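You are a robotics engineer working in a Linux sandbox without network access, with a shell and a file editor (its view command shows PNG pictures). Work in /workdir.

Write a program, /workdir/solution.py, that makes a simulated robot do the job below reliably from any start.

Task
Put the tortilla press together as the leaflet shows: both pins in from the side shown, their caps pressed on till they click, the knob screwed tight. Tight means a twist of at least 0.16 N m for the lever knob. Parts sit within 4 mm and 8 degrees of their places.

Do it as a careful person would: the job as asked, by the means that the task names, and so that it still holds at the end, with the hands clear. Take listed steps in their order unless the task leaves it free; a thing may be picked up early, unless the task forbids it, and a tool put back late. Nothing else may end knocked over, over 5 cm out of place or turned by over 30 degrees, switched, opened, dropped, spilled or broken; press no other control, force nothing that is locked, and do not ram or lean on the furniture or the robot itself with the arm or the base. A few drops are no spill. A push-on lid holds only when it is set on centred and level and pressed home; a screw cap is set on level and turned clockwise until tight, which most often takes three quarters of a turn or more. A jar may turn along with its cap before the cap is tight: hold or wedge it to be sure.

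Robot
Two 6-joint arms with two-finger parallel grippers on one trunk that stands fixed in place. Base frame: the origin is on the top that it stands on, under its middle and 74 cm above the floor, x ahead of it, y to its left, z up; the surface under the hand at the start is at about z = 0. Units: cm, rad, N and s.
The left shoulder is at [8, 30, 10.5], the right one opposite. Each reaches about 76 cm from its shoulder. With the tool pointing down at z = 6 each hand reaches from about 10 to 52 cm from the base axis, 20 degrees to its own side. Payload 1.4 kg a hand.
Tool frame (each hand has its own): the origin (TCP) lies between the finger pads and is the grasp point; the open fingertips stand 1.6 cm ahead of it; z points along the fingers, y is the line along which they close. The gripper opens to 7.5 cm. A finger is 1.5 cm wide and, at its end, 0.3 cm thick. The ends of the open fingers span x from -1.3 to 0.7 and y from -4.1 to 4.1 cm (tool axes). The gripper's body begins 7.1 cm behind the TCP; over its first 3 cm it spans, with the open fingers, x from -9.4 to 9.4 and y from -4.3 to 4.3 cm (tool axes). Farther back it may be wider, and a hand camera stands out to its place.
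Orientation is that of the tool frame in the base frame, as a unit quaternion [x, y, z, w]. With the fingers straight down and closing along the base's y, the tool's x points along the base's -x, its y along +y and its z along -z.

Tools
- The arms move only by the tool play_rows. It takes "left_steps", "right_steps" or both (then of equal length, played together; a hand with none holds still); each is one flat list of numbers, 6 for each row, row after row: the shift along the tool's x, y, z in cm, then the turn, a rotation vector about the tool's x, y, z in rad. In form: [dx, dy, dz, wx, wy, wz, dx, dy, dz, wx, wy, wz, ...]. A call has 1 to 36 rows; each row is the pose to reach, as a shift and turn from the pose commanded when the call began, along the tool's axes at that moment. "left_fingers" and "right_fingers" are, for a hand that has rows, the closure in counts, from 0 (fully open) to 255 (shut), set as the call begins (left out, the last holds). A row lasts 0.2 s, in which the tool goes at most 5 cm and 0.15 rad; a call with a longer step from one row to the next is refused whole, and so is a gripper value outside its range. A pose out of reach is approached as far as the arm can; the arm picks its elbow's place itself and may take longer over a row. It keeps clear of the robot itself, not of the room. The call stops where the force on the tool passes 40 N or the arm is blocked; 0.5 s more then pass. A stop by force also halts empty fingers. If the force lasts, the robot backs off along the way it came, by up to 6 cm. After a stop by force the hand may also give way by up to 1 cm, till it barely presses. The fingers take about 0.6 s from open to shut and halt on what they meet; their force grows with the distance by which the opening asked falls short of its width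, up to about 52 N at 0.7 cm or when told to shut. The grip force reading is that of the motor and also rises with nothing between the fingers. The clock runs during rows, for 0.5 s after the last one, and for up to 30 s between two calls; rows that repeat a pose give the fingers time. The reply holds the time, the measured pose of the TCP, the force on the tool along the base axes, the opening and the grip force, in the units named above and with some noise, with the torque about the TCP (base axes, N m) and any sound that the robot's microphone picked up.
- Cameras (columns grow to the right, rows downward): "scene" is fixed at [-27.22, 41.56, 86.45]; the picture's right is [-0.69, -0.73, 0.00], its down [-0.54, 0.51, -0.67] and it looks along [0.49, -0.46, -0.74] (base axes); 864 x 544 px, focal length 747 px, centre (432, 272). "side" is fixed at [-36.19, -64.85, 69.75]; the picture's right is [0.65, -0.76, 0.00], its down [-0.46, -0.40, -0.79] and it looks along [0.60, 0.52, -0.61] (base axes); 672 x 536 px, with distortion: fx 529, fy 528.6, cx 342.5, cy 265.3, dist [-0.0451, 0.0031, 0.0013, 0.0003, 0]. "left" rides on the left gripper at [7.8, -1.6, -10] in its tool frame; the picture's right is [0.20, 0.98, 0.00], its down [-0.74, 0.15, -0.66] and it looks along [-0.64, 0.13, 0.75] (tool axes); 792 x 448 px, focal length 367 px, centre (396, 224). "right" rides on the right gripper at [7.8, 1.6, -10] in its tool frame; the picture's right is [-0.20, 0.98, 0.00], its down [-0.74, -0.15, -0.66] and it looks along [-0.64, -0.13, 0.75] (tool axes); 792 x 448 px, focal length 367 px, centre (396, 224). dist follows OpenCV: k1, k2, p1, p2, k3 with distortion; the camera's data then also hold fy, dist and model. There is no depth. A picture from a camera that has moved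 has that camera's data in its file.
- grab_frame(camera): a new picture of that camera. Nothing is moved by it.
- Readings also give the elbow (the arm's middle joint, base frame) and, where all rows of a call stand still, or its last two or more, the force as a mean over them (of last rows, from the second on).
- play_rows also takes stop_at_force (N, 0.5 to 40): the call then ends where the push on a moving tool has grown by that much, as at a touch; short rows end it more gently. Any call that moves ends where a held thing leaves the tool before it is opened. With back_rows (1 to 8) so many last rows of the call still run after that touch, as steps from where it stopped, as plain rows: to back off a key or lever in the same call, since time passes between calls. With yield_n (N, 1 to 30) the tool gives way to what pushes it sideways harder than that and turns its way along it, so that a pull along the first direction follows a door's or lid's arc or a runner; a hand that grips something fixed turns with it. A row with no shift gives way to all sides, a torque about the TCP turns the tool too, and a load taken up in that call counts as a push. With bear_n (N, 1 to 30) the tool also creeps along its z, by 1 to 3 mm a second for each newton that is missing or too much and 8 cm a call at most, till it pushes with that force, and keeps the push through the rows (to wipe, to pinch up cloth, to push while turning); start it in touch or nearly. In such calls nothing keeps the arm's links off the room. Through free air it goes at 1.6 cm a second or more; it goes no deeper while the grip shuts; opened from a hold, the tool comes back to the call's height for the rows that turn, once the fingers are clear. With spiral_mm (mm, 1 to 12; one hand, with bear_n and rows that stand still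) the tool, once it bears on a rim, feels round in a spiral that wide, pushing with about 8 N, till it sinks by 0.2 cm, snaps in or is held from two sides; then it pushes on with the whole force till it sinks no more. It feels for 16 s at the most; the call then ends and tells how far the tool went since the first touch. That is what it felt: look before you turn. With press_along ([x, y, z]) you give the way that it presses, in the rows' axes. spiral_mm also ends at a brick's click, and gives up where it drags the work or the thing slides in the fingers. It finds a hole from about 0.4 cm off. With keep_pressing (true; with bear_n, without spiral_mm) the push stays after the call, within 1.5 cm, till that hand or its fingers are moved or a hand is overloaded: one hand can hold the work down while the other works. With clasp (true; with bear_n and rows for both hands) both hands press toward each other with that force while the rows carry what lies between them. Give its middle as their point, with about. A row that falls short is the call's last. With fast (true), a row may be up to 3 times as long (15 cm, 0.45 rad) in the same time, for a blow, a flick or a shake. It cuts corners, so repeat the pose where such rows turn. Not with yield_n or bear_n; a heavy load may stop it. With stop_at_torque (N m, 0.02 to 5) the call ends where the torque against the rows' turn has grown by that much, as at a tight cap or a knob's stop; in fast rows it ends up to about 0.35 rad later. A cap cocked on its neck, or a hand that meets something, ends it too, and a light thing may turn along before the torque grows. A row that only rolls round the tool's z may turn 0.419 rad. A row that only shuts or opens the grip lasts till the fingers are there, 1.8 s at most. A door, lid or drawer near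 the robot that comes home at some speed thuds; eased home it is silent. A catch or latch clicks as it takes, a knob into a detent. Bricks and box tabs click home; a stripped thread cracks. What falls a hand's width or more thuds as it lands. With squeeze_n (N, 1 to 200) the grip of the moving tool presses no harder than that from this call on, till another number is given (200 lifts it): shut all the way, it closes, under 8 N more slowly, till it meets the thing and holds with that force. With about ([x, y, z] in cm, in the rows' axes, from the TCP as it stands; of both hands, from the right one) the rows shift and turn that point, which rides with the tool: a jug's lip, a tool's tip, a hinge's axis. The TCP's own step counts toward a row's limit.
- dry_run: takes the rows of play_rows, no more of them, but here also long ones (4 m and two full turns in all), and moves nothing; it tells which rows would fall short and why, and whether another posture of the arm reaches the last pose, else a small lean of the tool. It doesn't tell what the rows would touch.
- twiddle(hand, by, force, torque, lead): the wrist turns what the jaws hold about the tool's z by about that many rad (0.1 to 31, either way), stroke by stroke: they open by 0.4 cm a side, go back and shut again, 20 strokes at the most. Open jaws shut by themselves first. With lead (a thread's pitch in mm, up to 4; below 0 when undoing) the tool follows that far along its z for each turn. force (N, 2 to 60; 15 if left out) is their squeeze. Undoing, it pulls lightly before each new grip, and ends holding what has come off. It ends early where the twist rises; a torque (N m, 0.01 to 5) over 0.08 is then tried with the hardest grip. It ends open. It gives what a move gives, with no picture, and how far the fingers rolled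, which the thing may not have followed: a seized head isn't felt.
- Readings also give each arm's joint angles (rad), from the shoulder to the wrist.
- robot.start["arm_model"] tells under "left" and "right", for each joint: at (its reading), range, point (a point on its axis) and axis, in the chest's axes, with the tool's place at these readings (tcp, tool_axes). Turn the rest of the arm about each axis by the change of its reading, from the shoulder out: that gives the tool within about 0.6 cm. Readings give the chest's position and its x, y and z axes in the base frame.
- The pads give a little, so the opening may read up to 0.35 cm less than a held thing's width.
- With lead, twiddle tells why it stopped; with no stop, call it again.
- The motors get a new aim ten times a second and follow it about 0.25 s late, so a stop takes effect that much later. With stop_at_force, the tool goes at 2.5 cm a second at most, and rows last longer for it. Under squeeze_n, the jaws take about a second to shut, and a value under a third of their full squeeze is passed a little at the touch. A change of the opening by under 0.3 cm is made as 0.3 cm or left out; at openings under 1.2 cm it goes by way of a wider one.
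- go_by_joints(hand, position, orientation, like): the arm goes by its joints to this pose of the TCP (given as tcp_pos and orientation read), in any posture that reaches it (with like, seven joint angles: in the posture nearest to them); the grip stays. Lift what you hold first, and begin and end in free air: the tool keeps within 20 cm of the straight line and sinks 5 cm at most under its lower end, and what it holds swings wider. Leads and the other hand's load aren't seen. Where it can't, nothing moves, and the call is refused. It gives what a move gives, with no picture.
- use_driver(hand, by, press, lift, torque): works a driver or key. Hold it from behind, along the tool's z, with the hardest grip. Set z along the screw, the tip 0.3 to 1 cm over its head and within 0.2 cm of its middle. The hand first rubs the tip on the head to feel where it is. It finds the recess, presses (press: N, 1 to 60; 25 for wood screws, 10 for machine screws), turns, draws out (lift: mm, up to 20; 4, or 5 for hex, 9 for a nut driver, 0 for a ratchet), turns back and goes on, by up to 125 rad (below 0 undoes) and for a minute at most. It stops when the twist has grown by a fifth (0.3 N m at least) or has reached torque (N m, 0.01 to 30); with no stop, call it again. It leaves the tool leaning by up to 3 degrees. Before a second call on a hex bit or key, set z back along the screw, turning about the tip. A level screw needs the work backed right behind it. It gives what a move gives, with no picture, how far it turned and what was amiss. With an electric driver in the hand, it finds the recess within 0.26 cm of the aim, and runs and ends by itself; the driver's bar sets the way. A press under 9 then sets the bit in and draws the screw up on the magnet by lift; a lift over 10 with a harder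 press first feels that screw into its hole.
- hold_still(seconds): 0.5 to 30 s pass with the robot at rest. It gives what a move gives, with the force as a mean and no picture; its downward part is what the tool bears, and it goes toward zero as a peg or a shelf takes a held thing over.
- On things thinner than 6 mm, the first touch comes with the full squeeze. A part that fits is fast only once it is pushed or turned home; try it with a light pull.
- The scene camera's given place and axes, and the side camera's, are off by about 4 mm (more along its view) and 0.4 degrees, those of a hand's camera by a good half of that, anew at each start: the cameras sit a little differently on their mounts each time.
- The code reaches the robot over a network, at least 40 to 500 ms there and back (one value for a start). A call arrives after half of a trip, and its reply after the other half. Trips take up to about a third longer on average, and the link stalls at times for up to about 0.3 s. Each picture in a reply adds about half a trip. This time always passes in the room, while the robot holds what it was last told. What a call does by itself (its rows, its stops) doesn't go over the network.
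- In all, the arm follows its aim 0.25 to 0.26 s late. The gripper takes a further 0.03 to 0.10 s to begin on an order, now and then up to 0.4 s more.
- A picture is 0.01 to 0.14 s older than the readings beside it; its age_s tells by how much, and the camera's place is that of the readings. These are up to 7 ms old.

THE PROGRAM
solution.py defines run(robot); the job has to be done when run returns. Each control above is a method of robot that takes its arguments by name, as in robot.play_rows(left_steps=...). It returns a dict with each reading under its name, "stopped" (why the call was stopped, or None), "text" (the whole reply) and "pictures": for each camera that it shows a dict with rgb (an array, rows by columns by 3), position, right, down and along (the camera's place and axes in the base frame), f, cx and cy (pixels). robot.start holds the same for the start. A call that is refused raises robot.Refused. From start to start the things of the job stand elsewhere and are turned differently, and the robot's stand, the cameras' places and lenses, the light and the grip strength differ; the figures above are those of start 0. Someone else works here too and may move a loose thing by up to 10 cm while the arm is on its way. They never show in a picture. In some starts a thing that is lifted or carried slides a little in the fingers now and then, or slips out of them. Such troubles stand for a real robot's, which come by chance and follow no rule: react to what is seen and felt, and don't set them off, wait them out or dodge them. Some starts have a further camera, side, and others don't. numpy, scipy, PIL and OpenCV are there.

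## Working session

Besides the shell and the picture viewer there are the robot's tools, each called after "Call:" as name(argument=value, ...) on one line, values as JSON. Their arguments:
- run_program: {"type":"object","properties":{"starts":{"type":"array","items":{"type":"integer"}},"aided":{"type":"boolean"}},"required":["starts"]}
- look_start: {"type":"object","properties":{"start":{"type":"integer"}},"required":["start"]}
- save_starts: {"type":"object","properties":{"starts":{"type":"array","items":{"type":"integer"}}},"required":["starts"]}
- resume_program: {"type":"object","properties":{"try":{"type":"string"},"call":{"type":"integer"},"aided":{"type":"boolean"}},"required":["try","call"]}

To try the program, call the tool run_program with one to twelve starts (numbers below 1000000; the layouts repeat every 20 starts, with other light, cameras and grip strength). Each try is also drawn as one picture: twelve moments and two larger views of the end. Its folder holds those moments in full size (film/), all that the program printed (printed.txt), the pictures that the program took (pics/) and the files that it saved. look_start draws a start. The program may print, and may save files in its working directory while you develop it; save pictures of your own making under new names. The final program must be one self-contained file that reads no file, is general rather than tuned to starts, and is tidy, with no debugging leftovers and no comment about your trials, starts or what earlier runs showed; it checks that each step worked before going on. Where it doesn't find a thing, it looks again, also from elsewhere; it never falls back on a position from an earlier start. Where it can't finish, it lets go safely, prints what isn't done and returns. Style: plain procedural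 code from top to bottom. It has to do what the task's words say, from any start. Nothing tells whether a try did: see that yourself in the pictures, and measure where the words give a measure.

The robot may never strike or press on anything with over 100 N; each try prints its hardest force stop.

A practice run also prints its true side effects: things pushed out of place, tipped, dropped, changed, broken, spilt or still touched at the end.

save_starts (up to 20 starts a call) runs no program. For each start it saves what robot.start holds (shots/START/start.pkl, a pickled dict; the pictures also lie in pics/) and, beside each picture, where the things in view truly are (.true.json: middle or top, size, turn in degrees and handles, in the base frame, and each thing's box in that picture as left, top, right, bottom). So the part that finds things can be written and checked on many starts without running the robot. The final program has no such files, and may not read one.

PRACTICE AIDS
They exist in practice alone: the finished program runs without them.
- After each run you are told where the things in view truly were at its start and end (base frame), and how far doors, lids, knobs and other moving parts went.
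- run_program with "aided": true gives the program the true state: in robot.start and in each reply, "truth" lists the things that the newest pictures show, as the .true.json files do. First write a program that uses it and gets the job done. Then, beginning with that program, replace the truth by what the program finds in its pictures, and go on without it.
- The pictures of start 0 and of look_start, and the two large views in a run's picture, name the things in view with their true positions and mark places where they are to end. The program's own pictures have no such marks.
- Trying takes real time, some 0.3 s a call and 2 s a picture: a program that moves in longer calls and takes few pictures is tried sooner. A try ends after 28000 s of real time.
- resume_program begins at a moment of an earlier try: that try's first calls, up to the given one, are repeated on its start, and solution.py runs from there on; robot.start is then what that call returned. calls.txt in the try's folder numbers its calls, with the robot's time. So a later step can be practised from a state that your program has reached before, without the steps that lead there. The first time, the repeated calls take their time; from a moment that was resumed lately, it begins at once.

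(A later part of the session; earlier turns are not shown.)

View /workdir/tmp/s.png

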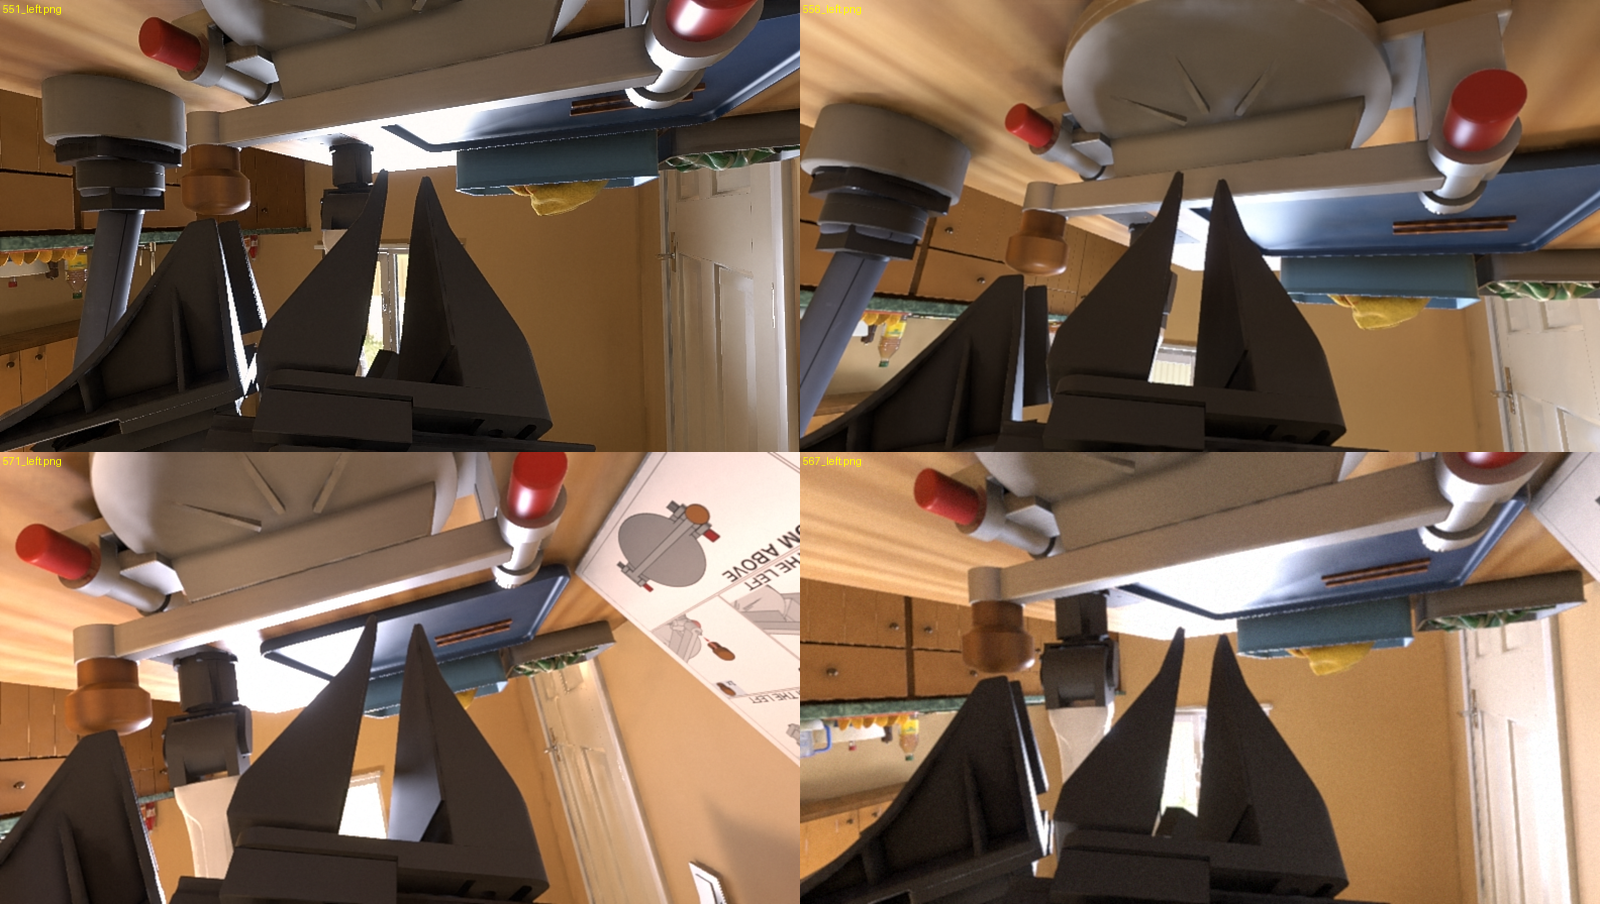

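View /workdir/runs/035_start619/film.png

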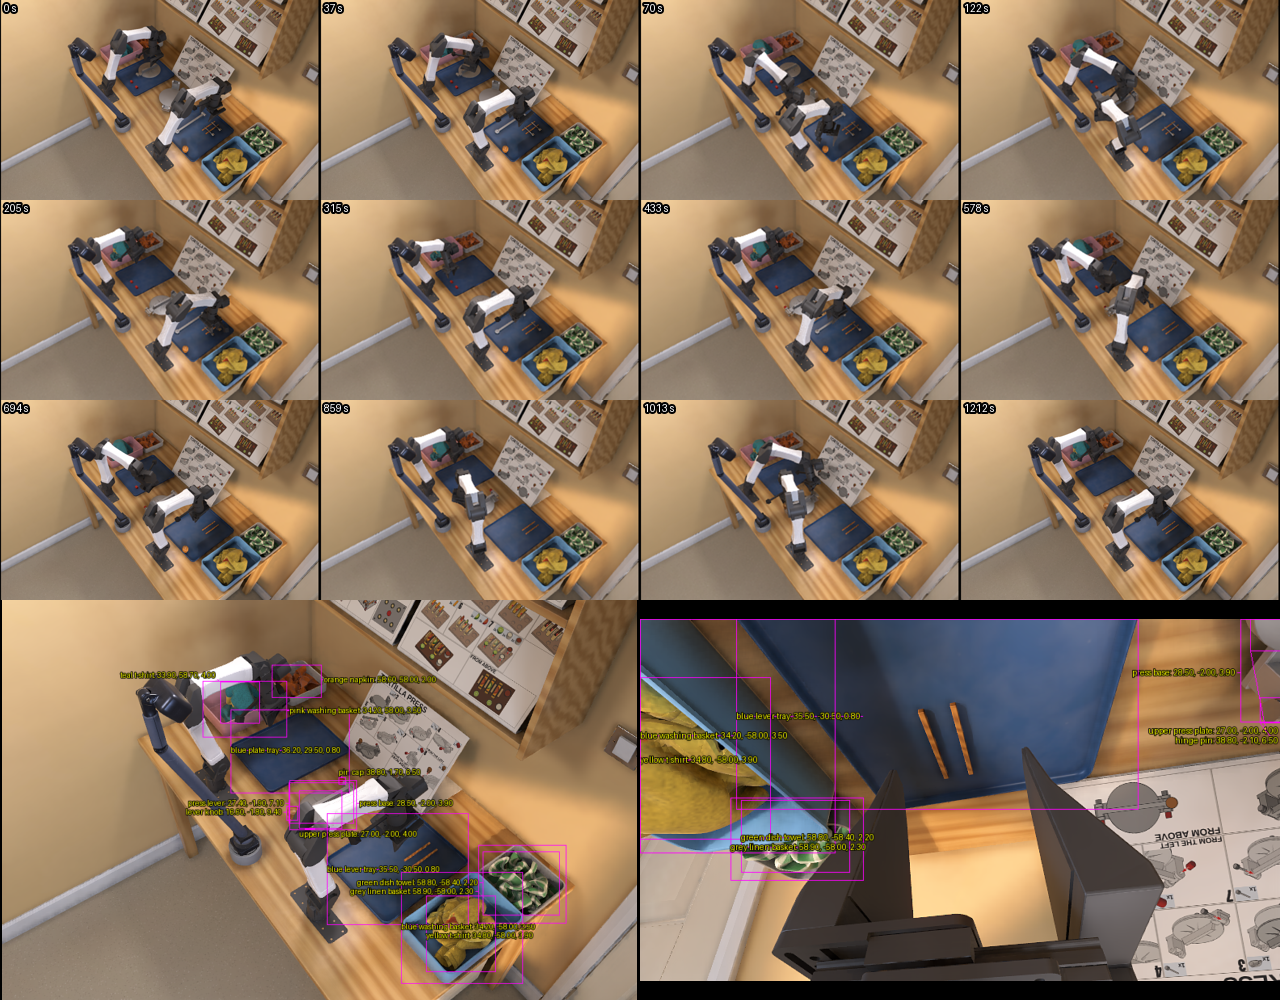

